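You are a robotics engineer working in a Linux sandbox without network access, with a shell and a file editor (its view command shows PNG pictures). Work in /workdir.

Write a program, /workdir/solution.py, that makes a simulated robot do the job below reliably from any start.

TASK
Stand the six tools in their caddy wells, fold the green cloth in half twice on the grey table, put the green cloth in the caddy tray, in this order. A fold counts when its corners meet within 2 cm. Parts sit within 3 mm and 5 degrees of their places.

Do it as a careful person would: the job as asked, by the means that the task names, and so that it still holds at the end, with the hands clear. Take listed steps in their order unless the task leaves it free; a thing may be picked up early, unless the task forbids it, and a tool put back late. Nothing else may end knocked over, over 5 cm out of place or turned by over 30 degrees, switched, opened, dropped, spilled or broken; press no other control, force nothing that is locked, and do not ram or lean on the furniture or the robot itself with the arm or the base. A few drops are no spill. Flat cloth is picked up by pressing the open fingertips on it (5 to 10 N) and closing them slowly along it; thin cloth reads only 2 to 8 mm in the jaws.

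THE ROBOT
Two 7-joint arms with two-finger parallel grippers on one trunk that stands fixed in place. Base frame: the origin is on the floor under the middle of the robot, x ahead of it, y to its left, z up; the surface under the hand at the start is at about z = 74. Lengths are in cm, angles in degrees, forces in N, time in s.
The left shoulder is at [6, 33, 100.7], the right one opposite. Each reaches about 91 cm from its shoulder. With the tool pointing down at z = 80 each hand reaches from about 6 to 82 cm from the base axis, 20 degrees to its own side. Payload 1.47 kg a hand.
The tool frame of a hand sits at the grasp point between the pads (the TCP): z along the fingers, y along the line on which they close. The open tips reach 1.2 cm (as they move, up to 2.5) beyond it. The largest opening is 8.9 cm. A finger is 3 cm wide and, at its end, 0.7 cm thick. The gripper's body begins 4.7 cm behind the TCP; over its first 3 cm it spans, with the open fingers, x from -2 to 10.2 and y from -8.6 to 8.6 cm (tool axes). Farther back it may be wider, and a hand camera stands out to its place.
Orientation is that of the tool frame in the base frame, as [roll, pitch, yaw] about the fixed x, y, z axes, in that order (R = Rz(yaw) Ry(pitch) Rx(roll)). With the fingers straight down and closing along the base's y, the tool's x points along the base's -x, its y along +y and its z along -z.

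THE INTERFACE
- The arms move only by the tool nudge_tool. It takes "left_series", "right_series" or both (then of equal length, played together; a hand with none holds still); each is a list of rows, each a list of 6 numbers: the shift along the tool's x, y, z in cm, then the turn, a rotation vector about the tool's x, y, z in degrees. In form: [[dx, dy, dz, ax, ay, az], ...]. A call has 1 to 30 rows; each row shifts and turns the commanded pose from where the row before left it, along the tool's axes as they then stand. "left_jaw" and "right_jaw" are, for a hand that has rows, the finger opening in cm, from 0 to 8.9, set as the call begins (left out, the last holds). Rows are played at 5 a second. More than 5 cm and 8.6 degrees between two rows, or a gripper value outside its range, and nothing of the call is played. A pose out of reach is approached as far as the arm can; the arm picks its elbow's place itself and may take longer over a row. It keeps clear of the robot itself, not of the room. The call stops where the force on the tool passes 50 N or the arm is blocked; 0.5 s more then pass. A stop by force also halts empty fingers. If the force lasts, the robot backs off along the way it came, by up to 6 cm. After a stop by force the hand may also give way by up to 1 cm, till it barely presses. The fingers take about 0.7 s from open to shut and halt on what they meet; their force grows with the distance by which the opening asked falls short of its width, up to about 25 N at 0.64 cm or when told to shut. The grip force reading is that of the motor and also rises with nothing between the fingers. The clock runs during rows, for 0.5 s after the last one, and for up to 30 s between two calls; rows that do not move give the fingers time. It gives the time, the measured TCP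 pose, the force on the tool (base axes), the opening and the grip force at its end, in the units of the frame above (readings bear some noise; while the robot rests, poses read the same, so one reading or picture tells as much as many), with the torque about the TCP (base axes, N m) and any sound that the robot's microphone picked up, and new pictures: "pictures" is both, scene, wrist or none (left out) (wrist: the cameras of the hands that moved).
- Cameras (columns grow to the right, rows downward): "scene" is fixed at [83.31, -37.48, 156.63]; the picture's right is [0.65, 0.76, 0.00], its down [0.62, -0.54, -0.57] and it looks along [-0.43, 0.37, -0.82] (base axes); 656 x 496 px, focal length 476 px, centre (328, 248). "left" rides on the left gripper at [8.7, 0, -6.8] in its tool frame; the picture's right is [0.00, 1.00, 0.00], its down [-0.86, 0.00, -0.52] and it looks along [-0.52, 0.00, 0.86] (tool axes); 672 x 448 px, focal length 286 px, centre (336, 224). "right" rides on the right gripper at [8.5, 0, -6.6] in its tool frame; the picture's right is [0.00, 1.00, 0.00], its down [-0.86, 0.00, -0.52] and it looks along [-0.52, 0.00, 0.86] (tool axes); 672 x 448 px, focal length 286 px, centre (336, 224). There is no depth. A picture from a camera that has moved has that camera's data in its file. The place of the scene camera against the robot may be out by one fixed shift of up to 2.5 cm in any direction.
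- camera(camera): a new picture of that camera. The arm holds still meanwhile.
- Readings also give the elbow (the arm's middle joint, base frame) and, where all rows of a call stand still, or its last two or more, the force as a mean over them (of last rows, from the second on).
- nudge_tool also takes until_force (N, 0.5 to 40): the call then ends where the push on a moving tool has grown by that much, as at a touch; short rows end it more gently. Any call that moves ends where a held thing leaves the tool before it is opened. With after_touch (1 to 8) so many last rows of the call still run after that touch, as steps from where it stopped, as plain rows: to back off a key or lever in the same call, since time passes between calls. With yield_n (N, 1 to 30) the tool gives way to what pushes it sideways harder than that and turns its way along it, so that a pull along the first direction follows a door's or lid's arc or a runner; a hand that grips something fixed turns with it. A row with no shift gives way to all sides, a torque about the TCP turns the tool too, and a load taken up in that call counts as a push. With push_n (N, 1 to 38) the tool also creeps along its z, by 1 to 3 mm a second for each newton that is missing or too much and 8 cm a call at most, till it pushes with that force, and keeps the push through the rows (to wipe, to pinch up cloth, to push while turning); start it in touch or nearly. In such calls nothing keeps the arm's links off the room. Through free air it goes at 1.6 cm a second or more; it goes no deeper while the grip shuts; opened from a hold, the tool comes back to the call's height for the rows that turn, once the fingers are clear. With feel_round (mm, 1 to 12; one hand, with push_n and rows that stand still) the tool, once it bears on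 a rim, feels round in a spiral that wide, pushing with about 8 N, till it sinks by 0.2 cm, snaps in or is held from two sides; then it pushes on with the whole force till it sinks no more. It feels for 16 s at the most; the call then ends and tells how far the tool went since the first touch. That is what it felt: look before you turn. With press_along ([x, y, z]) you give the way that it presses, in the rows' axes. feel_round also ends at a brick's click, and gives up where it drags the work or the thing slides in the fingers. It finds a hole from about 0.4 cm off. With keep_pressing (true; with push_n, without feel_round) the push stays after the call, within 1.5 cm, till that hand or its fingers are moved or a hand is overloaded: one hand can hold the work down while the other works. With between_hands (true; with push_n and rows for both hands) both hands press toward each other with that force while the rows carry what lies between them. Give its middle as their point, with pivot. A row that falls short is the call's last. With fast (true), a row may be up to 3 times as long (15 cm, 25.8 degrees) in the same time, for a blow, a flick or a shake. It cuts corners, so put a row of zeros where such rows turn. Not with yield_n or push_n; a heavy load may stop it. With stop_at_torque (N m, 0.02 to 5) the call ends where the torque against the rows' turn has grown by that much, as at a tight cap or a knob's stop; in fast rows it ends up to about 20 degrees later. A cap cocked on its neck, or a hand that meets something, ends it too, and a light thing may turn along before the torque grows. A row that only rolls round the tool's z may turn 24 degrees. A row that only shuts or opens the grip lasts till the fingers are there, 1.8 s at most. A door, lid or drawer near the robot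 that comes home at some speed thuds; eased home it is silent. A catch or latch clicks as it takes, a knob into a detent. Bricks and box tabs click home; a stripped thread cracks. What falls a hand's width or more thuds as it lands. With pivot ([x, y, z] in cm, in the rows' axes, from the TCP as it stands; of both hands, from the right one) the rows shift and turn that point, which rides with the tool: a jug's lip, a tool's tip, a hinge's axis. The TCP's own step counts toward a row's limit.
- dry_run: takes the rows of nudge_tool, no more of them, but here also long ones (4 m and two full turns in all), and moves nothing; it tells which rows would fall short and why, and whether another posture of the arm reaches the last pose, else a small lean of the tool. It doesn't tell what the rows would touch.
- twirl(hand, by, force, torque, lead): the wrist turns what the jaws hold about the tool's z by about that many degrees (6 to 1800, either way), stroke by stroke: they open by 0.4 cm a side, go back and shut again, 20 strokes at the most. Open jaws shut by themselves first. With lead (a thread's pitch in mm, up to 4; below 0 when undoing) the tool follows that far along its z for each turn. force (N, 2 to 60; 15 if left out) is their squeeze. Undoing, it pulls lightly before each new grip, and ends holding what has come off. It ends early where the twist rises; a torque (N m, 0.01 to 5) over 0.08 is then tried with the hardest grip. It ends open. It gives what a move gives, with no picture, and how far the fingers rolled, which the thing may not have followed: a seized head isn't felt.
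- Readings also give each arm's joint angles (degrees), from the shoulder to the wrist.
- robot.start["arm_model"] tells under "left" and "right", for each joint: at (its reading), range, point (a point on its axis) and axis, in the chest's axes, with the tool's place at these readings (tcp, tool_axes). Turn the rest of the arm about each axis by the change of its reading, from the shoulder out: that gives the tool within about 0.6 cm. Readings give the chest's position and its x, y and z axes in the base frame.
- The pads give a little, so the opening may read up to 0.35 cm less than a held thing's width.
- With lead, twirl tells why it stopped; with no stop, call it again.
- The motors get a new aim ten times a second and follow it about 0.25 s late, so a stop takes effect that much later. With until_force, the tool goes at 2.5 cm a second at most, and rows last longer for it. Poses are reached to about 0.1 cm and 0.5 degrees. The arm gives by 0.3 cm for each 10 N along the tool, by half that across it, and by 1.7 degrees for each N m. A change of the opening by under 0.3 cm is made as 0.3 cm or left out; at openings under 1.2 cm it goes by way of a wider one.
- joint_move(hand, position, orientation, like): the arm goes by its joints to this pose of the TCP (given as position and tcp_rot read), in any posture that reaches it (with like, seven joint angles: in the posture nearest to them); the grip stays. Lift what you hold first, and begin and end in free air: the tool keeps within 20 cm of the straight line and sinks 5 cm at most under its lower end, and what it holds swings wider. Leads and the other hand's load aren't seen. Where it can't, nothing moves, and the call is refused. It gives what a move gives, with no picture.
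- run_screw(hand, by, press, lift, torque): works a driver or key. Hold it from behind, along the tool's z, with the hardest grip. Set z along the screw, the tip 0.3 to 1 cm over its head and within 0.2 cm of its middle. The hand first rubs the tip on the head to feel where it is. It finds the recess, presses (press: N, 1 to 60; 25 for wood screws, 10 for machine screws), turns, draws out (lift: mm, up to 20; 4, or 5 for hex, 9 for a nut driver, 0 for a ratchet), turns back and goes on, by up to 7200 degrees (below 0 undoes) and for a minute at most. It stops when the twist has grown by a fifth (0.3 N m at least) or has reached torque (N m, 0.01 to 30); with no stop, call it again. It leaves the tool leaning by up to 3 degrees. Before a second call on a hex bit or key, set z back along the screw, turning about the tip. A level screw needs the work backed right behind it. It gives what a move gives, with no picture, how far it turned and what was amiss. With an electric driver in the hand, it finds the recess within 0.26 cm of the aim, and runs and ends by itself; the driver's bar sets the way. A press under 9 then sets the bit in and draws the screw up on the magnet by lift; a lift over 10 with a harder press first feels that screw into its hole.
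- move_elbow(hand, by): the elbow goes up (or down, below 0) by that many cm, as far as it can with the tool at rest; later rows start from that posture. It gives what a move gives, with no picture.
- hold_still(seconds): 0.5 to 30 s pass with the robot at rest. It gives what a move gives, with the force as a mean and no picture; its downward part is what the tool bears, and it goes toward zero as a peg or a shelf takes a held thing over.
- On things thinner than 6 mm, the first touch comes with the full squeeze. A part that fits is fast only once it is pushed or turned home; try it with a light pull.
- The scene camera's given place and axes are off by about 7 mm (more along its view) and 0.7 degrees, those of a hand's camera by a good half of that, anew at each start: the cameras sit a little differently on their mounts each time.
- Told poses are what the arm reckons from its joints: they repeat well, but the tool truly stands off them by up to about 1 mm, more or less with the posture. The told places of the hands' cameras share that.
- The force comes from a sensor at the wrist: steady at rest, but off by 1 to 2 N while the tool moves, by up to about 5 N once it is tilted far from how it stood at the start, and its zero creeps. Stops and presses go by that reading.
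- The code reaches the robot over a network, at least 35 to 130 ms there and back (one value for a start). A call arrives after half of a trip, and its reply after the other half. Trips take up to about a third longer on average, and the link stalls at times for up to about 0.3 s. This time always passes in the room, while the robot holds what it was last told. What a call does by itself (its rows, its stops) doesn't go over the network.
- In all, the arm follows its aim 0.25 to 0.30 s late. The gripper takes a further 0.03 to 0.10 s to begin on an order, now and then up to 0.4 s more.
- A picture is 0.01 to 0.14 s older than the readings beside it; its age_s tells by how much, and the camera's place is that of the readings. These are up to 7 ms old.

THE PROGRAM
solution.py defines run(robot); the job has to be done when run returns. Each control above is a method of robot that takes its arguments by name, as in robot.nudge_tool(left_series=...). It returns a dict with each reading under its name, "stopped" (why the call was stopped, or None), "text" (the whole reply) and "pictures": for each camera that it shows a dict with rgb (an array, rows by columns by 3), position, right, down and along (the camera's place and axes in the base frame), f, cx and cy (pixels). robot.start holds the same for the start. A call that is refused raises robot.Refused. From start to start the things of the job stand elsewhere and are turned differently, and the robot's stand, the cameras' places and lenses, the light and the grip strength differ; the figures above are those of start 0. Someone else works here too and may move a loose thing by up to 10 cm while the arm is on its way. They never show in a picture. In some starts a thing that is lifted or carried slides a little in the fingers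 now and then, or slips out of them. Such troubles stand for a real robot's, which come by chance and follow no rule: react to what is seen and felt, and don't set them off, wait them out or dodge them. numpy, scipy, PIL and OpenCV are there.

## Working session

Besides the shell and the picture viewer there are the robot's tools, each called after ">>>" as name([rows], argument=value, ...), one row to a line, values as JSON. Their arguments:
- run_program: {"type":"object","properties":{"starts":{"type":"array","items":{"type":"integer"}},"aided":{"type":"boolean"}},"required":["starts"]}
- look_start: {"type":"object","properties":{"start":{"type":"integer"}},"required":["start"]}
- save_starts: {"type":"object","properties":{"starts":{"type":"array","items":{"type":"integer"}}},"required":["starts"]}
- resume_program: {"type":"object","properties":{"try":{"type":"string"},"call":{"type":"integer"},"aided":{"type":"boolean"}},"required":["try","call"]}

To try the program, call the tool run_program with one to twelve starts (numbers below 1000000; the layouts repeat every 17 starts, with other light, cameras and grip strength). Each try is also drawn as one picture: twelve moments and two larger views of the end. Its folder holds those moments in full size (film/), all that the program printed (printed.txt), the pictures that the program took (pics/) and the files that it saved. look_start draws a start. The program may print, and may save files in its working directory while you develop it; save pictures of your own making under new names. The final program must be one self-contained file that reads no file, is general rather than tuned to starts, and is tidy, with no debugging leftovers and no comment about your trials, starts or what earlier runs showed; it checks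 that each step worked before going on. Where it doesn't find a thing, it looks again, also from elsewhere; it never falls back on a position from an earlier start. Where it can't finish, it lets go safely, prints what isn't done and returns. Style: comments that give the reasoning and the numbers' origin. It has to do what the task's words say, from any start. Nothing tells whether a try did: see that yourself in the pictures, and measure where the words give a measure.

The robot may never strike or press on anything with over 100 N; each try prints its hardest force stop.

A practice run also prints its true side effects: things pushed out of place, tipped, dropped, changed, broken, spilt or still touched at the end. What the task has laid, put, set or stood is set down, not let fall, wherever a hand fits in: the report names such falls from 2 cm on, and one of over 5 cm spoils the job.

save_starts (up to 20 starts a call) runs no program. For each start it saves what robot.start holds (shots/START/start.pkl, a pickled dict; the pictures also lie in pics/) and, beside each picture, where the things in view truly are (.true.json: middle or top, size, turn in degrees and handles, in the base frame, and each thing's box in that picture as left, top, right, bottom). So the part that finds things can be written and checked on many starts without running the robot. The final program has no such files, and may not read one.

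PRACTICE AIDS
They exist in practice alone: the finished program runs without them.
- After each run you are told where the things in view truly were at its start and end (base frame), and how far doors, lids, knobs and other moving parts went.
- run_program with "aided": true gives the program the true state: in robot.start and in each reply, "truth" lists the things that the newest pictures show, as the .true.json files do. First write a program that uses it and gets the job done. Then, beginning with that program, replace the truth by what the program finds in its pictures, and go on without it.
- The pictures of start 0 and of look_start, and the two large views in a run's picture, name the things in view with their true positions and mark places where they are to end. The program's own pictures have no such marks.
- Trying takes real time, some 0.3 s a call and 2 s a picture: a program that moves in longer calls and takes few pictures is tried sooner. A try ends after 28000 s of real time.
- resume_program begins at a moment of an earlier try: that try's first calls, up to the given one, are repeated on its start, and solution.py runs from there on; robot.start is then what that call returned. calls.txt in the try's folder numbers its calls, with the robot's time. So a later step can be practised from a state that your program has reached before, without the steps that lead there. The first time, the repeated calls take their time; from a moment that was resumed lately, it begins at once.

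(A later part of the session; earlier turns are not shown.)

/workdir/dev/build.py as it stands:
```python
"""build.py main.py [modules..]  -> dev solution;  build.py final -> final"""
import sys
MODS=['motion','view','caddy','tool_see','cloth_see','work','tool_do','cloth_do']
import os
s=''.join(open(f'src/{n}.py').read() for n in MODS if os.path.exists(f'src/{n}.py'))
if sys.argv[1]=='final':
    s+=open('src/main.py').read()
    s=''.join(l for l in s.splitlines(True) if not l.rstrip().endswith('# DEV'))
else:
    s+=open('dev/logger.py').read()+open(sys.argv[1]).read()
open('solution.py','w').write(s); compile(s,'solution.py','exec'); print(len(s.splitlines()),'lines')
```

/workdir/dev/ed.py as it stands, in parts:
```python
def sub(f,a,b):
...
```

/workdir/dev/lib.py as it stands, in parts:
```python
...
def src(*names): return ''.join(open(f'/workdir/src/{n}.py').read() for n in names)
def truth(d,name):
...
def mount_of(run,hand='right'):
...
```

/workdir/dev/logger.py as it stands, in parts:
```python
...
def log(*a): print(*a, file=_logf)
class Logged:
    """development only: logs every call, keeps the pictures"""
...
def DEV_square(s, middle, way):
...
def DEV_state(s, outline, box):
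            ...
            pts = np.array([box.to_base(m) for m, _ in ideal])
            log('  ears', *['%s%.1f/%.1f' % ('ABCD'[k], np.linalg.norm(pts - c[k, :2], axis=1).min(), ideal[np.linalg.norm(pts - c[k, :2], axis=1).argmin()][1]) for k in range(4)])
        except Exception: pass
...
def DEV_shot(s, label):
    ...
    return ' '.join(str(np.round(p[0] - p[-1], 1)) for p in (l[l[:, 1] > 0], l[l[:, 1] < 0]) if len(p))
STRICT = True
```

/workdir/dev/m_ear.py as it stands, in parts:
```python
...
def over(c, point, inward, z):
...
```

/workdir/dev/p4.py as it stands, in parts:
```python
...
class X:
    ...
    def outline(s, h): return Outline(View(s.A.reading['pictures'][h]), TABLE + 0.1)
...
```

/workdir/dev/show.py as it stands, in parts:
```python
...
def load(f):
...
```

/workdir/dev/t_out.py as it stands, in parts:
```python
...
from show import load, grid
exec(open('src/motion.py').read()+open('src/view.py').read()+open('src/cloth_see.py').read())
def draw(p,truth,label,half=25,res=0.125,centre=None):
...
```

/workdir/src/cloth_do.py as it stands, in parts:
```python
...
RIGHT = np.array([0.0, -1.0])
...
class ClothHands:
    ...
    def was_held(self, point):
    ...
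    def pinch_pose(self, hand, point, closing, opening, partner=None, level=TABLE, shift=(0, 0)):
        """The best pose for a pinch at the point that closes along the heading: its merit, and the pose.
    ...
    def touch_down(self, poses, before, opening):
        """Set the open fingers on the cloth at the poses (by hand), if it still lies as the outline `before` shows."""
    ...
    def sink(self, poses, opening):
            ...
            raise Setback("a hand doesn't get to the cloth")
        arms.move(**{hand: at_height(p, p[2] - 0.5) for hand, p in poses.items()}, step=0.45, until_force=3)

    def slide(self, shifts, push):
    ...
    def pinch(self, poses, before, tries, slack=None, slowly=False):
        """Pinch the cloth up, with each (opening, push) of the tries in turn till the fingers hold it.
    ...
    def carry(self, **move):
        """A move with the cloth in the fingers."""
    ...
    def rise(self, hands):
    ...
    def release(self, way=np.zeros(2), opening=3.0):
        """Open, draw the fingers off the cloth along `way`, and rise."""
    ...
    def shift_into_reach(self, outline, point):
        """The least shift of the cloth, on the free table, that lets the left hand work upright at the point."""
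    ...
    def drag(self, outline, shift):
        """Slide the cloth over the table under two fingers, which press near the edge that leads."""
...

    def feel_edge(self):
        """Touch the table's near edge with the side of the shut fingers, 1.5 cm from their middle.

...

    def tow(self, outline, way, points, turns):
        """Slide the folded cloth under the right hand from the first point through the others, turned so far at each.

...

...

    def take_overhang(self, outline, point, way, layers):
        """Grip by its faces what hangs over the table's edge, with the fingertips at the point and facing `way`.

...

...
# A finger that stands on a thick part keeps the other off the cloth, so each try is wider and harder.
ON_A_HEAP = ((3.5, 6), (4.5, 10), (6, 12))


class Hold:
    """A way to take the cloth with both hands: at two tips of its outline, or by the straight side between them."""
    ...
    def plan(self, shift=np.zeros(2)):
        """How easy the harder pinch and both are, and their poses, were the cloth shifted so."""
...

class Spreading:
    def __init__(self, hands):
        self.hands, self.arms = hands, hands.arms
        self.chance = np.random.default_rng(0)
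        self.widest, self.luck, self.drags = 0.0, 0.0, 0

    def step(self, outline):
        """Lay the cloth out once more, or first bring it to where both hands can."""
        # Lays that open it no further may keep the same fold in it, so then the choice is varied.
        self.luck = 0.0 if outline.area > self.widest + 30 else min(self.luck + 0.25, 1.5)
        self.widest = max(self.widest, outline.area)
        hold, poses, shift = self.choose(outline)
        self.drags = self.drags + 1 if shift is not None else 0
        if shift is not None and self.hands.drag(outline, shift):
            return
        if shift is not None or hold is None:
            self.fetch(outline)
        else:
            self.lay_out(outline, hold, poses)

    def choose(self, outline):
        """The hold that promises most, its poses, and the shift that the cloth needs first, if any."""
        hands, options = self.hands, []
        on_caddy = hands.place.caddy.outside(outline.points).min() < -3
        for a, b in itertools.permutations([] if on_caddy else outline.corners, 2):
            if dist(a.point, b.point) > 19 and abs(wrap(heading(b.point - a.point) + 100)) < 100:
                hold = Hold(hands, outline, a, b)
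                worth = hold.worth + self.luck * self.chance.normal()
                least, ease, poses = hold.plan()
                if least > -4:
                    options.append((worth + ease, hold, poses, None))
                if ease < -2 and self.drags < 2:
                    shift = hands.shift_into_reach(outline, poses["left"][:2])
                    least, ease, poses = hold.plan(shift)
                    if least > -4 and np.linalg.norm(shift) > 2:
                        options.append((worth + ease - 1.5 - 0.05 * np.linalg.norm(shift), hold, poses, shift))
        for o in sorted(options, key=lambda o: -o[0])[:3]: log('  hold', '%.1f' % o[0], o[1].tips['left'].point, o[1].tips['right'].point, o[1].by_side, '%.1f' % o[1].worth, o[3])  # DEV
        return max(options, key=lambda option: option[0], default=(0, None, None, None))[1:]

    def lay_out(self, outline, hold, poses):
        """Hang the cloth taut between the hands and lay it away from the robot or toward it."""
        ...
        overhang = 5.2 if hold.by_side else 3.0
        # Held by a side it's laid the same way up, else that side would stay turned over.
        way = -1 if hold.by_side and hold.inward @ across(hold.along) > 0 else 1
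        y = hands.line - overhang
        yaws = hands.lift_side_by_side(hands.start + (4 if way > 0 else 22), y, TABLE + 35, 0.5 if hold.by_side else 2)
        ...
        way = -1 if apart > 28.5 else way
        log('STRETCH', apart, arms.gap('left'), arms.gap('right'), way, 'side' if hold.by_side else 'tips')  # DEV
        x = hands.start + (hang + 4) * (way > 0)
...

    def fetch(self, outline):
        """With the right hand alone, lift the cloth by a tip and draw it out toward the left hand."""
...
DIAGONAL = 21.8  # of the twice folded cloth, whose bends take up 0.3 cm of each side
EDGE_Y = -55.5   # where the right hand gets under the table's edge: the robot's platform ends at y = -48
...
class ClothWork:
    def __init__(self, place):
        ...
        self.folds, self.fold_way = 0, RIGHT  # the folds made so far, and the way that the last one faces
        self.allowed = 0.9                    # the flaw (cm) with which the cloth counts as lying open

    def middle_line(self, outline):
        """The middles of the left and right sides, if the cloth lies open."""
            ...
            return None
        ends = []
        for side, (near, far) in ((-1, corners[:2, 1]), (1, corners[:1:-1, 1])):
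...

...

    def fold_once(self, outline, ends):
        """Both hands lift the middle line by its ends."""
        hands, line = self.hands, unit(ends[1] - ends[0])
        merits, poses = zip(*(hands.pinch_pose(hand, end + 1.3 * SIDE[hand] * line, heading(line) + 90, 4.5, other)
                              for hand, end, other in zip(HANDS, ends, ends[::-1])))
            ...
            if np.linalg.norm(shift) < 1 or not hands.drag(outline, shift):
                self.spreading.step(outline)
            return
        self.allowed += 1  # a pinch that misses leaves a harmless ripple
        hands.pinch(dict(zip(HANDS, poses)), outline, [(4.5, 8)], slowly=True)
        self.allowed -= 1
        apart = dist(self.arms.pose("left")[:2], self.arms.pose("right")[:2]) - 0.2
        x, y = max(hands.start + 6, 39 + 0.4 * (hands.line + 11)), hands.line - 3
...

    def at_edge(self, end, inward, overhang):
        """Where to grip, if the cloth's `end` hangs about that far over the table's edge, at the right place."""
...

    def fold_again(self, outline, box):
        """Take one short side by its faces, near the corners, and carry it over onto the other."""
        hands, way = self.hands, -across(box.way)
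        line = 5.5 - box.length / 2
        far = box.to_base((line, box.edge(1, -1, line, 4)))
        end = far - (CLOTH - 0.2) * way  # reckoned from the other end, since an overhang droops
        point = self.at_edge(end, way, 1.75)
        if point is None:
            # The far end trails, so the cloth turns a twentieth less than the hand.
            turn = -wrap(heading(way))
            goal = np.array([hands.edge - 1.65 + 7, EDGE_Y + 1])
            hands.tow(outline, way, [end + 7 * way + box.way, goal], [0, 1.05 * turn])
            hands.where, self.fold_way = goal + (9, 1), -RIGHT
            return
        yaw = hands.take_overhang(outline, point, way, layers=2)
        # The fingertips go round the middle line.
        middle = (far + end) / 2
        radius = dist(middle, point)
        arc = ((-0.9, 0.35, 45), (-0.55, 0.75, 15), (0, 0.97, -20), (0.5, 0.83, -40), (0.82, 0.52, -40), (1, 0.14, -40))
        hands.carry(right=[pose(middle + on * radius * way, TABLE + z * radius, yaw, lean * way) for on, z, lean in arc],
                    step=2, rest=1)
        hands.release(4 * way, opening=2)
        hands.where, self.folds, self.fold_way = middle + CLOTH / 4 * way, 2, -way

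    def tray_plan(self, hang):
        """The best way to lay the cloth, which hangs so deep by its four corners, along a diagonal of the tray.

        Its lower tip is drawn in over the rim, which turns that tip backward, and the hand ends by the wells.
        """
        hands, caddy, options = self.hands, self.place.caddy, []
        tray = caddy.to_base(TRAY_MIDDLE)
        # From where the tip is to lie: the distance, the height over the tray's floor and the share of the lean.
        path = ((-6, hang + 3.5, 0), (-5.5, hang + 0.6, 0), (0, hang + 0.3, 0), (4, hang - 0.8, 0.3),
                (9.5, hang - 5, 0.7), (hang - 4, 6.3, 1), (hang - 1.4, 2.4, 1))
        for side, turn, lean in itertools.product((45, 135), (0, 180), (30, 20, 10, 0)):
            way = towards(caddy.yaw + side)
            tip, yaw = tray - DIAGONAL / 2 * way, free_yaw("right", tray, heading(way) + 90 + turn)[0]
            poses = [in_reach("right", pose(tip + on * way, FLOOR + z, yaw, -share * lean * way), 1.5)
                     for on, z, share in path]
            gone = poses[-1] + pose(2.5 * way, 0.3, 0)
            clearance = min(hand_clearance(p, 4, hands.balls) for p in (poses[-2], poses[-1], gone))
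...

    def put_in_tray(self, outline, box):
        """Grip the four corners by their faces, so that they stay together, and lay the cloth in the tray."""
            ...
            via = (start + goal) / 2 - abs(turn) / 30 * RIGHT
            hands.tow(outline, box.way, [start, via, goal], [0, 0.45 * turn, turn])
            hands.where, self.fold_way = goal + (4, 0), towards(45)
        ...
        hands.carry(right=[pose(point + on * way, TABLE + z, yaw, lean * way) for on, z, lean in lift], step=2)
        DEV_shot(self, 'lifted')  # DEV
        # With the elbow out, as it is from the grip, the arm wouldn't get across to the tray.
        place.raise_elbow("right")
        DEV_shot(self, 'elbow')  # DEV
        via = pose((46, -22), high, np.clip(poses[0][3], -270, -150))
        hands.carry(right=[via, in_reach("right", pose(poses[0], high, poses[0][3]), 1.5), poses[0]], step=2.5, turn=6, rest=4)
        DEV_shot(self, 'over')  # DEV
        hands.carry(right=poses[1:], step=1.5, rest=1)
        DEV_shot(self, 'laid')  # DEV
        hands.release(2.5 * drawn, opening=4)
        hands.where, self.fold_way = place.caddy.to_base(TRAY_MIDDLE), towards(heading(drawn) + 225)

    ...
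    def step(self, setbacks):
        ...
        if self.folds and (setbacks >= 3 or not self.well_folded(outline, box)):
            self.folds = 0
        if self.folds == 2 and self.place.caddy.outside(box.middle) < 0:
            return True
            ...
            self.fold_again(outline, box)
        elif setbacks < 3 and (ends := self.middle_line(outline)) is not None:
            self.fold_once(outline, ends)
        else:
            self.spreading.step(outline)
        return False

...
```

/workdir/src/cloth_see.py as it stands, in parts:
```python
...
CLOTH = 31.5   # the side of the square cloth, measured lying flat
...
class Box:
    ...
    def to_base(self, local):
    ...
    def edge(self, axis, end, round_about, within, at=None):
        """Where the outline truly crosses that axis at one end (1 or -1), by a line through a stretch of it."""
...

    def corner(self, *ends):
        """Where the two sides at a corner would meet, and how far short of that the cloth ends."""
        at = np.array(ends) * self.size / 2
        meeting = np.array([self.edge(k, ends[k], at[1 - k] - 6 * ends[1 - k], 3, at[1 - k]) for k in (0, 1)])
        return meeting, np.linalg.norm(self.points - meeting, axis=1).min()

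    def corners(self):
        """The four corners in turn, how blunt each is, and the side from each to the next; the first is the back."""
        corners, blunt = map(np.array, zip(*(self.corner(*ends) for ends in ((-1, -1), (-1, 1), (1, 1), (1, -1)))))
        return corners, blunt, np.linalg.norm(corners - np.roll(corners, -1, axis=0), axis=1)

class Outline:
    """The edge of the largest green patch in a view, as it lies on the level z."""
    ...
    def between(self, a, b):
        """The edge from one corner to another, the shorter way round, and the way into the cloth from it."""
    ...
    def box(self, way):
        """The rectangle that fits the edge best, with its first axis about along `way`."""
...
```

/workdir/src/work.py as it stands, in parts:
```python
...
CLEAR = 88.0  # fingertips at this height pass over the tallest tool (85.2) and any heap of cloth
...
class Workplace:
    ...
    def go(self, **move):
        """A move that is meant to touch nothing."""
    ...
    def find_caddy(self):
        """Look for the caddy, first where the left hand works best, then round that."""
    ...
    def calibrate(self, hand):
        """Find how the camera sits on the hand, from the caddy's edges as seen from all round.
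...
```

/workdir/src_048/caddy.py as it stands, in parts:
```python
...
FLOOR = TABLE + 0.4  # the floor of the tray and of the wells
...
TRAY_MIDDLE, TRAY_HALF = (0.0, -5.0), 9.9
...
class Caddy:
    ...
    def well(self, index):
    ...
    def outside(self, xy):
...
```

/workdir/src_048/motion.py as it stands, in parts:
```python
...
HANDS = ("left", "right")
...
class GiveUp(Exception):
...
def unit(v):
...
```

```bash
cd /workdir && cat > dev/t_ear2.py <<'E'
from lib import *
exec(src('motion','view','caddy','tool_see','cloth_see','work'))
rows=[]
for run in sorted(glob.glob('runs/04[4-9]_start*')):
    for l in open(run+'/log.txt'):
        if l.startswith('== spread') and int(l.split()[2])>915:
            n=int(l.split()[-1]); f=f'{run}/r{n:03d}.pkl'
            if not glob.glob(f): continue
            d=load(f); t=truth(d,'green cloth')
            if not t: continue
            o=Outline(View(d['pictures']['right'],mount_of(run)),TABLE+0.12); box=o.box(np.array([0,-1.])); C=np.array(t['own_corners'])
            L=(C[:,:2]-box.middle)@box.axes.T
            for e in ((-1,-1),(-1,1),(1,1),(1,-1)):
                m,b=box.corner(*e); k=np.argmax(L@e); out=unit(e); on=box.points@out
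                w=[np.ptp(box.points[on>on.max()-dd]@across(out)) for dd in (0.3,0.6)]
                # true: how far the tip lies inside the outermost outline, along the diagonal
                rows.append((run[5:],n,'ABCD'[k],on.max()-L[k]@out,C[k,2]-74,b,*w,dist(m,L[k])))
rows.sort(key=lambda r:-r[6])
for r in rows[:50]: print('%s %d %s depth %.1f z %.1f blunt %.2f w %.1f %.1f off %.1f'%r)
print(len(rows)); print('missed:')
for r in rows[50:]:
    if r[8]>1.3: print('%s %d %s depth %.1f z %.1f blunt %.2f w %.1f %.1f off %.1f'%r)
E
python3 dev/t_ear2.py
```

```text
046_start0 81 D depth 1.3 z 0.1 blunt 0.26 w 5.6 7.0 off 1.8
049_start115 218 D depth 1.2 z 0.1 blunt 1.47 w 3.8 4.5 off 2.5
049_start118 150 D depth 1.1 z 0.1 blunt 1.47 w 3.5 4.1 off 2.4
049_start115 180 D depth 0.9 z 0.1 blunt 1.18 w 3.1 3.7 off 1.9
049_start115 199 D depth 0.9 z 0.1 blunt 1.30 w 3.1 4.0 off 2.0
049_start115 237 D depth 1.1 z 0.1 blunt 1.31 w 3.1 4.0 off 2.3
049_start118 226 D depth 1.1 z 0.1 blunt 1.31 w 3.0 3.6 off 2.3
049_start118 245 D depth 1.2 z 0.1 blunt 1.26 w 3.0 3.7 off 2.3
049_start118 169 D depth 1.1 z 0.1 blunt 1.27 w 2.9 3.7 off 2.3
049_start111 237 D depth 0.8 z 0.1 blunt 1.18 w 2.9 3.4 off 1.9
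049_start118 188 D depth 1.2 z 0.1 blunt 1.31 w 2.8 3.6 off 2.3
049_start111 218 D depth 1.3 z 0.1 blunt 1.12 w 2.8 3.4 off 2.2
049_start111 199 D depth 1.2 z 0.1 blunt 1.01 w 2.8 3.3 off 2.1
049_start102 143 D depth 1.0 z 0.1 blunt 1.03 w 2.6 3.1 off 2.0
049_start118 169 C depth 2.2 z 0.2 blunt 0.15 w 2.3 3.2 off 2.8
049_start111 142 D depth 1.6 z 0.1 blunt 1.80 w 2.2 3.1 off 3.4
049_start111 161 D depth 1.9 z 0.1 blunt 0.19 w 2.1 3.2 off 2.3
049_start102 162 D depth 0.4 z 0.1 blunt 0.74 w 2.0 2.7 off 1.3
049_start115 160 D depth 1.5 z 0.1 blunt 1.43 w 1.9 2.7 off 2.8
049_start111 180 C depth 0.1 z 0.1 blunt 0.89 w 1.8 2.7 off 1.5
049_start111 161 C depth -0.1 z 0.1 blunt 0.90 w 1.7 2.6 off 1.1
049_start111 218 C depth 0.0 z 0.1 blunt 0.81 w 1.7 2.6 off 1.4
049_start118 131 D depth 2.4 z 0.1 blunt 0.90 w 1.5 2.7 off 3.2
049_start111 199 C depth -0.0 z 0.1 blunt 0.65 w 1.5 2.3 off 0.9
049_start118 226 C depth 2.4 z 0.1 blunt 0.43 w 1.5 2.4 off 3.1
049_start118 207 D depth 1.2 z 0.1 blunt 1.17 w 1.5 3.4 off 2.2
046_start0 62 D depth 0.3 z 0.2 blunt 0.26 w 1.4 2.3 off 2.2
049_start102 124 D depth 0.1 z 0.1 blunt 0.39 w 1.4 2.0 off 0.6
049_start118 150 A depth -0.0 z 0.1 blunt 0.58 w 1.3 2.0 off 1.1
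049_start111 161 A depth 1.0 z 0.1 blunt 0.32 w 1.3 2.1 off 1.3
049_start118 207 A depth 0.1 z 0.1 blunt 0.59 w 1.3 1.9 off 0.9
049_start106 163 D depth -0.0 z 0.1 blunt 0.39 w 1.2 1.9 off 0.4
049_start111 180 D depth 1.4 z 0.1 blunt 1.16 w 1.2 3.0 off 2.3
049_start111 218 A depth -0.2 z 0.1 blunt 0.47 w 1.2 1.9 off 0.4
049_start118 150 B depth -0.1 z 0.2 blunt 0.52 w 1.1 1.9 off 0.4
049_start103 137 D depth -0.1 z 0.1 blunt 0.49 w 1.1 1.9 off 0.5
049_start109 143 B depth -0.2 z 0.1 blunt 0.44 w 1.1 2.1 off 0.2
049_start103 137 B depth -0.0 z 0.1 blunt 0.48 w 1.1 1.8 off 0.5
049_start118 131 B depth -0.1 z 0.2 blunt 0.45 w 1.1 1.7 off 0.4
049_start114 129 D depth 0.2 z 0.1 blunt 0.41 w 1.1 1.8 off 0.6
049_start106 137 D depth 1.2 z 0.1 blunt 1.16 w 1.1 1.9 off 2.2
049_start102 162 C depth 0.4 z 0.3 blunt 0.53 w 1.1 1.7 off 1.0
049_start107 132 D depth 0.2 z 0.1 blunt 0.51 w 1.1 1.9 off 0.8
049_start102 124 A depth -0.4 z 0.2 blunt 0.83 w 1.1 1.8 off 0.6
049_start118 169 B depth -0.1 z 0.2 blunt 0.52 w 1.1 1.8 off 0.4
049_start118 226 B depth -0.1 z 0.3 blunt 0.50 w 1.1 1.7 off 0.4
049_start106 137 B depth -0.1 z 0.2 blunt 0.43 w 1.1 1.7 off 0.6
049_start118 188 C depth -0.1 z 0.1 blunt 0.27 w 1.1 1.7 off 0.3
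049_start118 245 B depth -0.1 z 0.3 blunt 0.45 w 1.1 1.7 off 0.3
049_start111 180 A depth -0.3 z 0.1 blunt 0.53 w 1.1 1.8 off 0.3
144
missed:
049_start111 218 B depth -0.4 z 0.1 blunt 0.20 w 1.1 1.8 off 1.7
049_start105 168 C depth 2.0 z 0.1 blunt 0.26 w 1.0 1.8 off 2.6
049_start105 147 C depth 1.9 z 0.1 blunt 0.24 w 1.0 1.6 off 2.6
049_start111 142 C depth 0.8 z 0.1 blunt 0.61 w 0.9 1.7 off 1.9
```

```bash
cd /workdir && cp -r src src_049 && cat > /tmp/e.py <<'E'
import sys; sys.path.insert(0,'dev')
from ed import *
f='src/cloth_see.py'
between(f,'    def corner(self, *ends):','    def corners(self):','''    def corner(self, *ends):
        """Where the two sides at a corner would meet, and how blunt it is: by its distance from there or its width."""
        at = np.array(ends) * self.size / 2
        meeting = np.array([self.edge(k, ends[k], at[1 - k] - 6 * ends[1 - k], 3, at[1 - k]) for k in (0, 1)])
        # Within 0.6 cm of its tip a sharp corner looks about 1.7 cm wide, a dog-eared one 3 cm or more.
        out = self.points @ unit(ends)
        width = np.ptp(self.points[out > out.max() - 0.6] @ across(unit(ends)))
        return meeting, max(np.linalg.norm(self.points - meeting, axis=1).min(), width - 1.7)

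''')
f='src/cloth_do.py'
sub(f,'''        arms.move(**{hand: at_height(p, p[2] - 0.5) for hand, p in poses.items()}, step=0.45, until_force=3)
''','''        depth = 0.5 + TIP - finger_tips(opening)
        arms.move(**{hand: at_height(p, p[2] - depth) for hand, p in poses.items()}, step=0.45, until_force=3)
''')
sub(f,'''    def feel_edge(self):''','''    def stroke_out(self, outline, corner, inward):
        """Turn out a corner that is turned in on top: the shut fingers skim the cloth toward it and press it flat."""
        arms = self.arms
        p = self.pinch_pose("right", corner + 5.5 * inward, heading(inward), 0, shift=-5 * inward)[1]
        self.touch_down({"right": p}, outline, 0)
        start = arms.pose("right") + pose((0, 0), SKIM, 0)
        end = start - pose(4.9 * inward, 0, 0)
        arms.move(right=[start, end], step=0.6, rest=1)
        arms.move(right=at_height(end, TABLE - 0.5), step=0.3, until_force=3)
        arms.stay(["right"], 5, push_n=10)
        self.rise(["right"])

    def feel_edge(self):''')
between(f,'    def tow(self, outline, way, points, turns):','    def take_overhang','''    def tow(self, outline, way, opening, points, turns):
        """Slide the folded cloth under the right hand from the first point through the others, turned so far at each.

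        Cloth grips cloth better than it does the table, so the layers go as one. The fingers
        stand wide apart along `way`, about the cloth's middle, so that the turn doesn't kink it.
        """
        def room(yaw):
            return min(yaw_room("right", point, yaw + turn) for point, turn in zip(points, turns))

        yaw = max(heading(way) + 90 + 180 * np.arange(-4, 2), key=room)
        self.touch_down({"right": in_reach("right", pose(points[0], TABLE, yaw), 1)}, outline, opening)
        self.arms.stay(["right"], push_n=4)
        z = self.arms.pose("right")[2]
        self.arms.move(right=[pose(point, z, yaw + turn) for point, turn in zip(points[1:], turns[1:])],
                       step=1.2, turn=5, push_n=4)
        self.rise(["right"])

''')
between(f,'class Spreading:','    def lay_out(','''class Spreading:
    def __init__(self, hands):
        self.hands, self.arms = hands, hands.arms
        self.chance = np.random.default_rng(0)
        self.widest, self.luck, self.drags = 0.0, 0.0, 0
        self.allowed = 0.9  # by how much ripples may shorten a side of the open cloth
        self.stroked = []   # how blunt the dog-ear was before each stroke since the last lay

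    def lies_open(self, outline, box):
        if outline.area < 0.92 * CLOTH ** 2 or np.abs(box.size - CLOTH).max() > 1.5 or box.misfit > 2.5:
            return False
        _, blunt, sides = box.corners()
        log('   flaw', sides, blunt, self.allowed)  # DEV
        return blunt.max() < DOG_EAR and CLOTH - sides.min() < self.allowed

    def dog_ear(self, outline, box):
        """The bluntest of the corners that trailed, if it's turned in: how blunt, where, and the way into the cloth."""
        if outline.area > 0.85 * CLOTH ** 2 and np.abs(box.size - CLOTH).max() < 4:
            corners, blunt, _ = box.corners()
            for k in np.argsort(-blunt):
                if DOG_EAR <= blunt[k] < 3 and not self.hands.was_held(box.to_base(corners[k])):
                    return blunt[k], box.to_base(corners[k]), -unit(np.sign(corners[k]) @ box.axes)
        return None

    def step(self, outline, box):
        """Lay the cloth out once more, or first turn out a dog-ear, or bring the cloth to where both hands can."""
        hidden = None
        if ear := self.dog_ear(outline, box):
            blunt, corner, inward = ear
            log('  EAR', blunt, corner, self.stroked)  # DEV
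            # One that a stroke leaves as it was lies underneath, where its crease keeps it. The cloth is turned over then.
            if self.stroked and abs(blunt - self.stroked[-1]) < 0.3:
                hidden = corner
            elif len(self.stroked) < 3:
                self.stroked.append(blunt)
                self.hands.stroke_out(outline, corner, inward)
                return
        # Lays that open it no further may keep the same fold in it, so then the choice is varied.
        self.luck = 0.0 if outline.area > self.widest + 30 else min(self.luck + 0.25, 1.5)
        self.widest = max(self.widest, outline.area)
        hold, poses, shift = self.choose(outline, hidden)
        self.drags = self.drags + 1 if shift is not None else 0
        if shift is not None and self.hands.drag(outline, shift):
            return
        self.stroked = []
        self.allowed = min(self.allowed + 0.2 * (outline.area > 0.92 * CLOTH ** 2), 1.6)
        if shift is not None or hold is None:
            self.fetch(outline)
        else:
            self.lay_out(outline, hold, poses, turn_over=hidden is not None)

    def choose(self, outline, trailing):
        """The hold that promises most, its poses, and the shift that the cloth needs first, if any.

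        The point `trailing`, if one is given, should end on the side that trails.
        """
        hands, options = self.hands, []
        on_caddy = hands.place.caddy.outside(outline.points).min() < -3
        for a, b in itertools.permutations([] if on_caddy else outline.corners, 2):
            if dist(a.point, b.point) > 19 and abs(wrap(heading(b.point - a.point) + 100)) < 100:
                hold = Hold(hands, outline, a, b)
                worth = hold.worth + self.luck * self.chance.normal()
                if trailing is not None and hold.by_side and (trailing - a.point) @ hold.inward > CLOTH / 2:
                    worth += 10
                least, ease, poses = hold.plan()
                if least > -4:
                    options.append((worth + ease, hold, poses, None))
                if ease < -2 and self.drags < 2:
                    shift = hands.shift_into_reach(outline, poses["left"][:2])
                    least, ease, poses = hold.plan(shift)
                    if least > -4 and np.linalg.norm(shift) > 2:
                        options.append((worth + ease - 1.5 - 0.05 * np.linalg.norm(shift), hold, poses, shift))
        for o in sorted(options, key=lambda o: -o[0])[:3]: log('  hold', '%.1f' % o[0], o[1].tips['left'].point, o[1].tips['right'].point, o[1].by_side, '%.1f' % o[1].worth, o[3])  # DEV
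        return max(options, key=lambda option: option[0], default=(0, None, None, None))[1:]

''')
sub(f,'def lay_out(self, outline, hold, poses):','def lay_out(self, outline, hold, poses, turn_over):')
sub(f,'''        # Held by a side it's laid the same way up, else that side would stay turned over.
        way = -1 if hold.by_side and hold.inward @ across(hold.along) > 0 else 1
''','''        # Held by a side it's laid the same way up as a rule, else that side stays turned in.
        way = -1 if hold.by_side and (hold.inward @ across(hold.along) > 0) != turn_over else 1
''')
sub(f,"'side' if hold.by_side else 'tips')  # DEV","'side' if hold.by_side else 'tips', 'FLIP' * turn_over)  # DEV")
sub(f,'''ON_A_HEAP = ((3.5, 6), (4.5, 10), (6, 12))
''','''ON_A_HEAP = ((3.5, 6), (4.5, 10), (6, 12))
DOG_EAR = 0.95  # a corner that looks so blunt is turned in, by 2 cm or more
''')
sub(f,'''        self.allowed = 0.9                    # the flaw (cm) with which the cloth counts as lying open
''','')
between(f,'    def middle_line(self, outline):','        ends = []','''    def middle_line(self, box):
        """The middles of the open cloth's left and right sides."""
        log('  square', np.array([heading(box.way), box.length, box.width, box.misfit]), *DEV_square(self, box.middle, box.way))  # DEV
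        corners = box.corners()[0]
''')
sub(f,'''    def fold_once(self, outline, ends):
        """Both hands lift the middle line by its ends."""
        hands, line = self.hands, unit(ends[1] - ends[0])
''','''    def fold_once(self, outline, box):
        """Both hands lift the middle line by its ends."""
        hands, ends = self.hands, self.middle_line(box)
        line = unit(ends[1] - ends[0])
''')
sub(f,'''                self.spreading.step(outline)
            return
        self.allowed += 1  # a pinch that misses leaves a harmless ripple
        hands.pinch(dict(zip(HANDS, poses)), outline, [(4.5, 8)], slowly=True)
        self.allowed -= 1
''','''                self.spreading.step(outline, box)
            return
        self.spreading.allowed += 1  # a pinch that misses leaves a harmless ripple
        hands.pinch(dict(zip(HANDS, poses)), outline, [(4.5, 8)], slowly=True)
        self.spreading.allowed -= 1
''')
between(f,'    def fold_again(self, outline, box):','    def put_in_tray(','''    def fold_again(self, outline, box):
        """Take one short side by its faces and carry it over onto the other."""
        hands, way = self.hands, -across(box.way)
        line = GRIP - box.length / 2
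        far = box.to_base((line, box.edge(1, -1, line, 4)))
        end = far - (CLOTH - 0.2) * way  # reckoned from the other end, since an overhang droops
        point = self.at_edge(end, way, 1.75)
        if point is None:
            middle = (far + end) / 2 - line * box.way
            goal = np.array([hands.edge - 1.65 + (CLOTH - 0.2) / 2, EDGE_Y - line])
            hands.tow(outline, way, 8.5, [middle, goal], [0, -wrap(heading(way))])
            hands.where, self.fold_way = goal, -RIGHT
            return
        yaw = hands.take_overhang(outline, point, way, layers=2)
        # The fingertips go round the middle line. The folded side droops beside them; they come
        # down from that side, so that it's laid out flat.
        middle = (far + end) / 2
        radius = dist(middle, point)
        arc = ((-0.9, 0.35, 0, 45), (-0.55, 0.75, 0.15, 15), (0, 0.95, 0.5, -20), (0.45, 0.8, 1, -40),
               (0.73, 0.54, 1, -40), (0.91, 0.3, 0.4, -40), (1, 0.14, 0, -40))
        hands.carry(right=[pose(middle + on * radius * way + SWEEP * aside * box.way, TABLE + z * radius, yaw, lean * way)
                           for on, z, aside, lean in arc], step=2, rest=1)
        hands.release(4 * way, opening=2)
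        hands.where, self.folds, self.fold_way = middle + CLOTH / 4 * way, 2, -way

    def tray_plan(self, hang):
        """The best way to lay the cloth, which hangs so deep by its four corners, along a diagonal of the tray.

        Its lower tip is drawn in over the rim, which turns that tip backward, and the hand ends by the wells.
        Layers that bend at the fingers slide on each other. So the cloth is laid the same way up as it was
        gripped, and the hand leans toward it as far as there's room.
        """
        hands, caddy, options = self.hands, self.place.caddy, []
        tray = caddy.to_base(TRAY_MIDDLE)
        for side, lean, low in itertools.product((45, 135), (40, 30, 20, 10, 0), (1.6, 2.1, 2.6)):
            way = towards(caddy.yaw + side)
            tip, yaw = tray - DIAGONAL / 2 * way, free_yaw("right", tray, heading(way) - 90)[0]
            # From where the tip is to lie: the distance, the height over the tray's floor and the share of the lean.
            path = ((-7, hang + 3.5, 0), (-6.5, hang + 0.6, 0), (-2, hang + 0.3, 0), (2, hang - 0.8, 0.3),
                    (7, hang - 5, 0.7), (hang - 4.8, 6.3, 1), (hang - 0.7 * low, low, 1), (hang + 1, low + 2, 1))
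            poses = [in_reach("right", pose(tip + on * way, FLOOR + z, yaw, -share * lean * way), 1.5)
                     for on, z, share in path]
            clearance = min(hand_clearance(p, 1.8, hands.balls) for p in poses[-3:])
            room = min(yaw_room("right", wrist(p), yaw) for p in poses)
            merit = 8 * min(clearance, 0.6) + 0.15 * min(room, 30) - 0.3 * low
            merit -= 0.04 * (poses[-1][4:] @ way) + 0.1 * abs(poses[-1][4:] @ across(way))
            merit -= 0.03 * np.linalg.norm(poses[0][4:]) + sum(max(1 - reach_left_over("right", p), 0) for p in poses)
            options.append((merit, poses, way, (side, lean, low, round(clearance, 2), round(room))))
        merit, poses, way, clearance = max(options, key=lambda option: option[0])
        log('** tray plan', round(merit, 1), clearance, poses[0], poses[-2])  # DEV
        return poses, way

''')
sub(f,'hands.tow(outline, box.way, [start, via, goal]','hands.tow(outline, way, 6, [start, via, goal]')
sub(f,'''        DEV_shot(self, 'lifted')  # DEV
''','')
sub(f,'''        DEV_shot(self, 'elbow')  # DEV
''','')
sub(f,'''        DEV_shot(self, 'over')  # DEV
        hands.carry(right=poses[1:], step=1.5, rest=1)
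        DEV_shot(self, 'laid')  # DEV
        hands.release(2.5 * drawn, opening=4)
''','''        hands.carry(right=poses[1:-1], step=1.5, rest=1)
        DEV_shot(self, 'laid')  # DEV
        self.arms.stay(["right"], jaw=1.8)
        hands.held = {}
        place.go(right=[poses[-1], at_height(poses[-1], CLEAR)], step=1.5)
''')
sub(f,'''            self.folds = 0
        if self.folds == 2 and''','''            self.folds, self.fold_way, box = 0, RIGHT, outline.box(RIGHT)
        if self.folds == 2 and''')
sub(f,'''        elif setbacks < 3 and (ends := self.middle_line(outline)) is not None:
            self.fold_once(outline, ends)
        else:
            self.spreading.step(outline)
''','''        elif setbacks < 3 and self.spreading.lies_open(outline, box):
            self.fold_once(outline, box)
        else:
            self.spreading.step(outline, box)
''')
E
python3 /tmp/e.py; cat dev/mock.py | head -60; cat dev/ed.py
cat > dev/t_tray2.py <<'E'
from lib import *
exec(src('motion','view','caddy','tool_see','cloth_see','work','tool_do','cloth_do'))
np.set_printoptions(precision=1, suppress=True, linewidth=200); log=lambda *a: print(*a) if 'tray' in a[0] else None
for k,pl in sorted(pickle.load(open('dev/places.pkl','rb')).items()):
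    place=Workplace(type('R',(),{'start':{}})); place.caddy=Caddy(pl); place.table.near=20; place.table.left=30
    for t in place.tools: t.foot=on_level(place.caddy.well(t.well),FLOOR)
    print(k,end=' '); ClothWork(place).tray_plan(19.0)
E
python3 dev/t_tray2.py
```

```text
"""kinematic stand-in for the robot: runs the cloth actions on saved outlines to catch coding errors"""
from lib import *
import os
os.chdir('/tmp'); 
exec(src('motion','view','caddy','tool_see','cloth_see','work','tool_do','cloth_do')); exec(open('/workdir/dev/logger.py').read()); os.chdir('/workdir')
log=print if os.environ.get('V') else (lambda *a:None)
SWAY=2; RIDGE=6.5; LEAN=8; HOVER=.5; BIAS=.2; FOLD1=(4.5,8)
class Mock:
    Refused=KeyError; n=0
    def __init__(s):
        s.P={'left':pose((34,14),102,90),'right':pose((40,-40),110,-180)}; s.S={h:(p[:3]-TIP*axes(p)[:,2],axes(p)) for h,p in s.P.items()}; s.g={'left':8.9,'right':8.9}; s.yaw={h:p[3] for h,p in s.P.items()}; s.t=0; s.start=s.read()
    def truth(s,n): return None
    def read(s,stopped=None):
        r={'stopped':stopped,'pictures':{}}
        for h,(t,R) in s.S.items():
            tip=t+TIP*R[:,2]; j7=SIDE[h]*(s.yaw[h]-heading(tip[:2]-SHOULDER[h][:2]))-180
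            if abs(j7)>172: print('   J7',h,round(j7),tip)
            r.update({h+'_position':t,h+'_tcp_rot':Rotation.from_matrix(R).as_euler('xyz',degrees=True),h+'_finger_gap':s.g[h],h+'_grip_force':20,h+'_force':[0,0,0],h+'_joint angles':[0]*6+[j7]})
        return r
    def nudge_tool(s,**a):
        hs=[h for h in HANDS if h+'_series' in a]; n=len(a[hs[0]+'_series']); assert all(len(a[h+'_series'])==n for h in hs) and 1<=n<=30
        s.t+=n*.2+.6; json.dumps(a)
        for h in hs:
            if h+'_jaw' in a: s.g[h]=max(a[h+'_jaw'],s.thick)
        for k in range(n):
            for h in hs:
                row=np.array(a[h+'_series'][k]); assert np.linalg.norm(row[:3])<5 and np.linalg.norm(row[3:])<8.6,row
                t,R=s.S[h]; s.S[h]=(t+R@row[:3],R@Rotation.from_rotvec(row[3:],degrees=True).as_matrix()); s.yaw[h]+=wrap(heading(-s.S[h][1][:2,0])-s.yaw[h])
            if 'until_force' in a and s.S['right'][1][2,2]<-.6 and (any(s.S[h][0][2]<TABLE+2.6 for h in hs) or (a['until_force']==1.5 and hs==['right'] and dist(s.S['left'][0],s.S['right'][0])>22 and s.S['right'][0][2]>100)): return s.read('touch')
        return s.read()
    def move_elbow(s,**a): json.dumps(a); return s.read()
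    def joint_move(s,**a): json.dumps(a); return s.read()
def setup(run):
    if not any(l.startswith('calibrated') for l in open(run+'/log.txt')): run='runs/037_start0'
    L=[l for l in open(run+'/log.txt') if l.startswith('calibrated')][-1]
    place=Workplace(Mock()); place.caddy=Caddy(np.array(re.findall(r'\[([^\]]*)\]',L)[0].split(),float)); place.table.near,place.table.left=map(float,L.split()[-2:])
    for t in place.tools: t.foot=on_level(place.caddy.well(t.well),FLOOR)
    return place,run
Outline.agreement=lambda *a:1
STRICT=False
for run in sorted(glob.glob('runs/'+sys.argv[1])):
    for l in open(run+'/log.txt'):
        if not l.startswith(('== spread','== fold')): continue
        place,cal=setup(run)
        n=int(l.split()[-1]); d=load(f'{run}/r{n:03d}.pkl'); v=View(d['pictures']['right'],mount_of(cal)); o=Outline(v,TABLE+.12)
        place.view=lambda h:v; c=ClothWork(place); c.allowed=3; c.hands.look=lambda f:o; c.hands.edge=23.5 if place.table.near>22 else 18.5
        c.folds=int(l[7]) if 'fold' in l else 0
        if c.folds: c.fold_way=(-AHEAD if c.folds==1 else -AHEAD) if o.points[:,0].min()>c.hands.edge else (-RIGHT if c.folds==1 else towards(45))
        Mock.thick=.25*max(c.folds,1); w='f%d'%c.folds
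        try: c.step(0)
        except Setback as s: w='SB '+str(s); c.hands.put_down()
        print(run[5:],n,w,'>',c.folds,'%.0fs'%place.arms.robot.t,end='; ')
    print()
def sub(f,a,b):
    f='/workdir/'+f; s=open(f).read(); assert s.count(a)==1,(f,a,s.count(a)); open(f,'w').write(s.replace(a,b))
def between(f,a,b,new):
    f='/workdir/'+f; s=open(f).read(); i=s.index(a); j=s.index(b,i+1) if b else len(s); open(f,'w').write(s[:i]+new+s[j:])
0 ** tray plan 9.1 (135, 10, 1.6, np.float64(1.66), 100) [ 24.5   2.4  96.9 -45.9   0.    0. ] [ 42.3  19.7  76.  -45.9  -7.2  -7. ]
1 ** tray plan 10.3 (135, 40, 2.1, np.float64(0.88), 34) [  63.6   -0.4   96.9 -262.8   -0.    -0. ] [  39.2   -3.4   76.5 -262.8   39.7    5. ]
2 ** tray plan 9.9 (135, 40, 2.1, np.float64(0.88), 74) [  55.4   21.7   96.9 -228.5    9.4   10.4] [  37.     5.5   76.5 -228.5   30.    26.5]
3 ** tray plan 9.7 (135, 40, 2.1, np.float64(0.88), 96) [  61.    18.2   96.9 -220.8   13.2   12.3] [  45.    -0.4   76.5 -220.8   26.1   30.3]
4 ** tray plan 10.3 (135, 40, 2.1, np.float64(0.88), 145) [  27.5   12.1   96.9 -126.4    0.    -0. ] [  47.3   -2.4   76.5 -126.4  -32.2   23.8]
5 ** tray plan 10.0 (135, 30, 1.6, np.float64(1.25), 92) [ 22.6 -11.9  96.9 -42.7   0.    0. ] [ 39.5   6.4  76.  -42.7 -20.3 -22. ]
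6 ** tray plan 9.6 (135, 40, 2.1, np.float64(0.88), 115) [  54.3   28.8   96.9 -193.1   14.8   18.9] [  48.8    4.9   76.5 -193.1    9.1   39. ]
7 ** tray plan 9.4 (135, 40, 2.1, np.float64(0.88), 84) [  62.7   25.4   96.9 -227.1   20.9   21.5] [  44.7    8.7   76.5 -227.1   29.3   27.2]
8 ** tray plan 9.6 (135, 40, 2.1, np.float64(0.88), 92) [  62.2   20.9   96.9 -224.    17.3   16.6] [  45.2    3.2   76.5 -224.    27.8   28.8]
9 ** tray plan 10.3 (135, 40, 2.1, np.float64(0.88), 138) [  39.1   21.6   96.9 -163.3    0.    -0. ] [  46.2   -1.8   76.5 -163.3  -11.5   38.3]
10 ** tray plan 9.7 (135, 30, 1.6, np.float64(1.32), 79) [ 28.2  -9.9  96.9 -32.8   0.    0. ] [ 41.7  11.   76.  -32.8 -15.  -23.7]
11 ** tray plan 9.6 (135, 40, 2.1, np.float64(0.88), 99) [  55.5   26.4   96.9 -210.6   14.1   16.9] [  43.     5.3   76.5 -210.6   20.4   34.4]
12 ** tray plan 8.5 (45, 0, 2.6, np.float64(0.65), 69) [ 32.1 -15.   96.9 -33.9   0.    0. ] [ 45.6   5.1  77.  -33.9   0.    0. ]
13 ** tray plan 10.3 (135, 40, 2.1, np.float64(0.88), 141) [  36.5   25.6   96.9 -156.9    0.    -0. ] [  46.2    3.    76.5 -156.9  -15.7   36.8]
14 ** tray plan 10.1 (135, 40, 2.1, np.float64(0.88), 151) [  27.2   26.1   96.9 -119.2    0.    -0. ] [  48.6   14.2   76.5 -119.2  -34.9   19.5]
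15 ** tray plan 9.0 (135, 10, 1.6, np.float64(1.66), 130) [ 20.3  16.4  96.9 -79.9   0.    0. ] [ 44.8  20.7  76.  -79.9  -9.8  -1.8]
16 ** tray plan 9.2 (135, 10, 1.6, np.float64(1.67), 129) [ 24.2  13.7  96.9 -83.8   0.    0. ] [ 49.   16.4  76.  -83.8  -9.9  -1.1]
```

```bash
cd /workdir && python3 - <<'E'
import sys; sys.path.insert(0,'dev')
from ed import *
sub('dev/logger.py',"""'%s%.1f/%.1f' % ('ABCD'[k], np.linalg.norm(pts - c[k, :2], axis=1).min(), ideal[np.linalg.norm(pts - c[k, :2], axis=1).argmin()][1])""","""'%s%.1f/%.1f%s' % ('ABCD'[k], np.linalg.norm(pts - c[k, :2], axis=1).min(), ideal[np.linalg.norm(pts - c[k, :2], axis=1).argmin()][1], '^%.1f' % (c[k, 2] - 74.1) if c[k, 2] > 74.25 else '')""")
sub('dev/logger.py','STRICT = True','STRICT = True; SKIM = 0.2; GRIP = 6.5; SWEEP = 3.5')
sub('dev/mock.py',"c.allowed=3; ","c.spreading.allowed=3; c.hands.laid_at=0; ")
sub('dev/mock.py',"Mock.thick=.25*max(c.folds,1); w='f%d'%c.folds","Mock.thick=.25*max(c.folds,1); w='f%d'%c.folds; c.spreading.stroked=[1.2]*(n%2)")
E
cat > dev/m_ear2.py <<'E'

STRICT = False; LIMIT = 560
def run(robot):
    global GRIP, SWEEP
    place = Workplace(Logged(robot)); place.find_caddy()
    for t in place.tools:
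        tr = place.arms.robot.truth(t.name)
        if tr: t.foot = on_level(tr['centre'][:2], FLOOR)
    place.calibrate('right')
    c = ClothWork(place); step = c.step
    rng = np.random.default_rng(int(abs(sum(robot.start['left_joint angles']) * 100 + sum(robot.start['right_position']) * 1000 + robot.start['pictures']['left']['f'] * 1000)))
    variants = [(6.5, 3.5), (7.9, 0), (5.5, 4.5)]; k = [int(rng.integers(3))]
    def pick():
        global GRIP, SWEEP
        k[0] += 1; GRIP, SWEEP = variants[k[0] % 3]; log('** variant', GRIP, SWEEP)
    pick()
    def limited(n):
        if place.arms.reading['time_s'] > LIMIT + 60 * c.folds: raise GiveUp('time')
        return step(n)
    def again(outline, box):
        if place.arms.reading['time_s'] > LIMIT - 170: raise GiveUp('folded')
        log('** REDO'); pick(); c.folds, c.fold_way = 0, RIGHT; c.spreading.step(outline, outline.box(RIGHT))
    c.step = limited; c.put_in_tray = again
    try:
        c.run()
        print('DONE'); log('DONE', place.arms.reading['time_s'])
    except (Setback, GiveUp) as e:
        print('END', e); log('END', e)
    except Exception as e:
        import traceback; log('CRASH', traceback.format_exc()); print('CRASH', e)
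E
python3 dev/mock.py 049_start118; python3 dev/mock.py 049_start106;  python3 dev/mock.py 049_start111; python3 dev/build.py dev/m_ear2.py
```

```text
049_start118 85 f0 > 0 34s; 049_start118 105 f0 > 0 12s; 049_start118 112 f0 > 0 36s; 049_start118 131 f0 > 0 35s; 049_start118 150 f0 > 0 13s; 049_start118 169 f0 > 0 14s; 049_start118 188 f0 > 0 13s; 049_start118 207 f0 > 0 13s; 049_start118 226 f0 > 0 14s; 049_start118 245 f0 > 0 13s; 049_start118 265 f1 > 1 14s; 049_start118 276 f1 > 2 20s; 049_start118 286 f1 > 2 20s; 049_start118 298 f2 > 2 16s; 049_start118 306 f2 > 2 10s; 049_start118 330 f2 > 2 0s; 
049_start106 85 f0 > 0 35s; 049_start106 103 f0 > 0 12s; 049_start106 111 f0 > 0 13s; 049_start106 118 f0 > 0 36s; 049_start106 137 f0 > 0 35s; 049_start106 163 f0 > 1 27s; 049_start106 183 f1 > 1 13s; 049_start106 194 f1 > 1 11s; 049_start106 201 f1 > 1 11s; 049_start106 208 f1 > 0 18s; 049_start106 216 f0 > 0 10s; 049_start106 223 f0 > 0 37s; 049_start106 242 f0 > 0 36s; 049_start106 256 f0 > 0 36s; 049_start106 274 f0 > 0 16s; 049_start106 282 f0 > 0 35s; 049_start106 306 f0 > 0 16s; 049_start106 314 f0 > 0 34s; 049_start106 333 f0 > 0 13s; 049_start106 340 f0 > 0 34s; 049_start106 358 f0 > 0 16s; 
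049_start111 83 f0 > 0 34s; 049_start111 101 f0 > 0 36s; 049_start111 121 f0 > 0 37s; 049_start111 142 f0 > 0 13s; 049_start111 161 f0 > 0 15s; 049_start111 180 f0 > 0 13s; 049_start111 199 f0 > 0 13s; 049_start111 218 f0 > 0 13s; 049_start111 237 f0 > 0 13s; 049_start111 257 f1 > 1 13s; 049_start111 270 f1 > 2 20s; 049_start111 282 f2 > 2 15s; 049_start111 289 f2 > 2 39s; 049_start111 311 f2 > 2 0s; 
2077 lines
```

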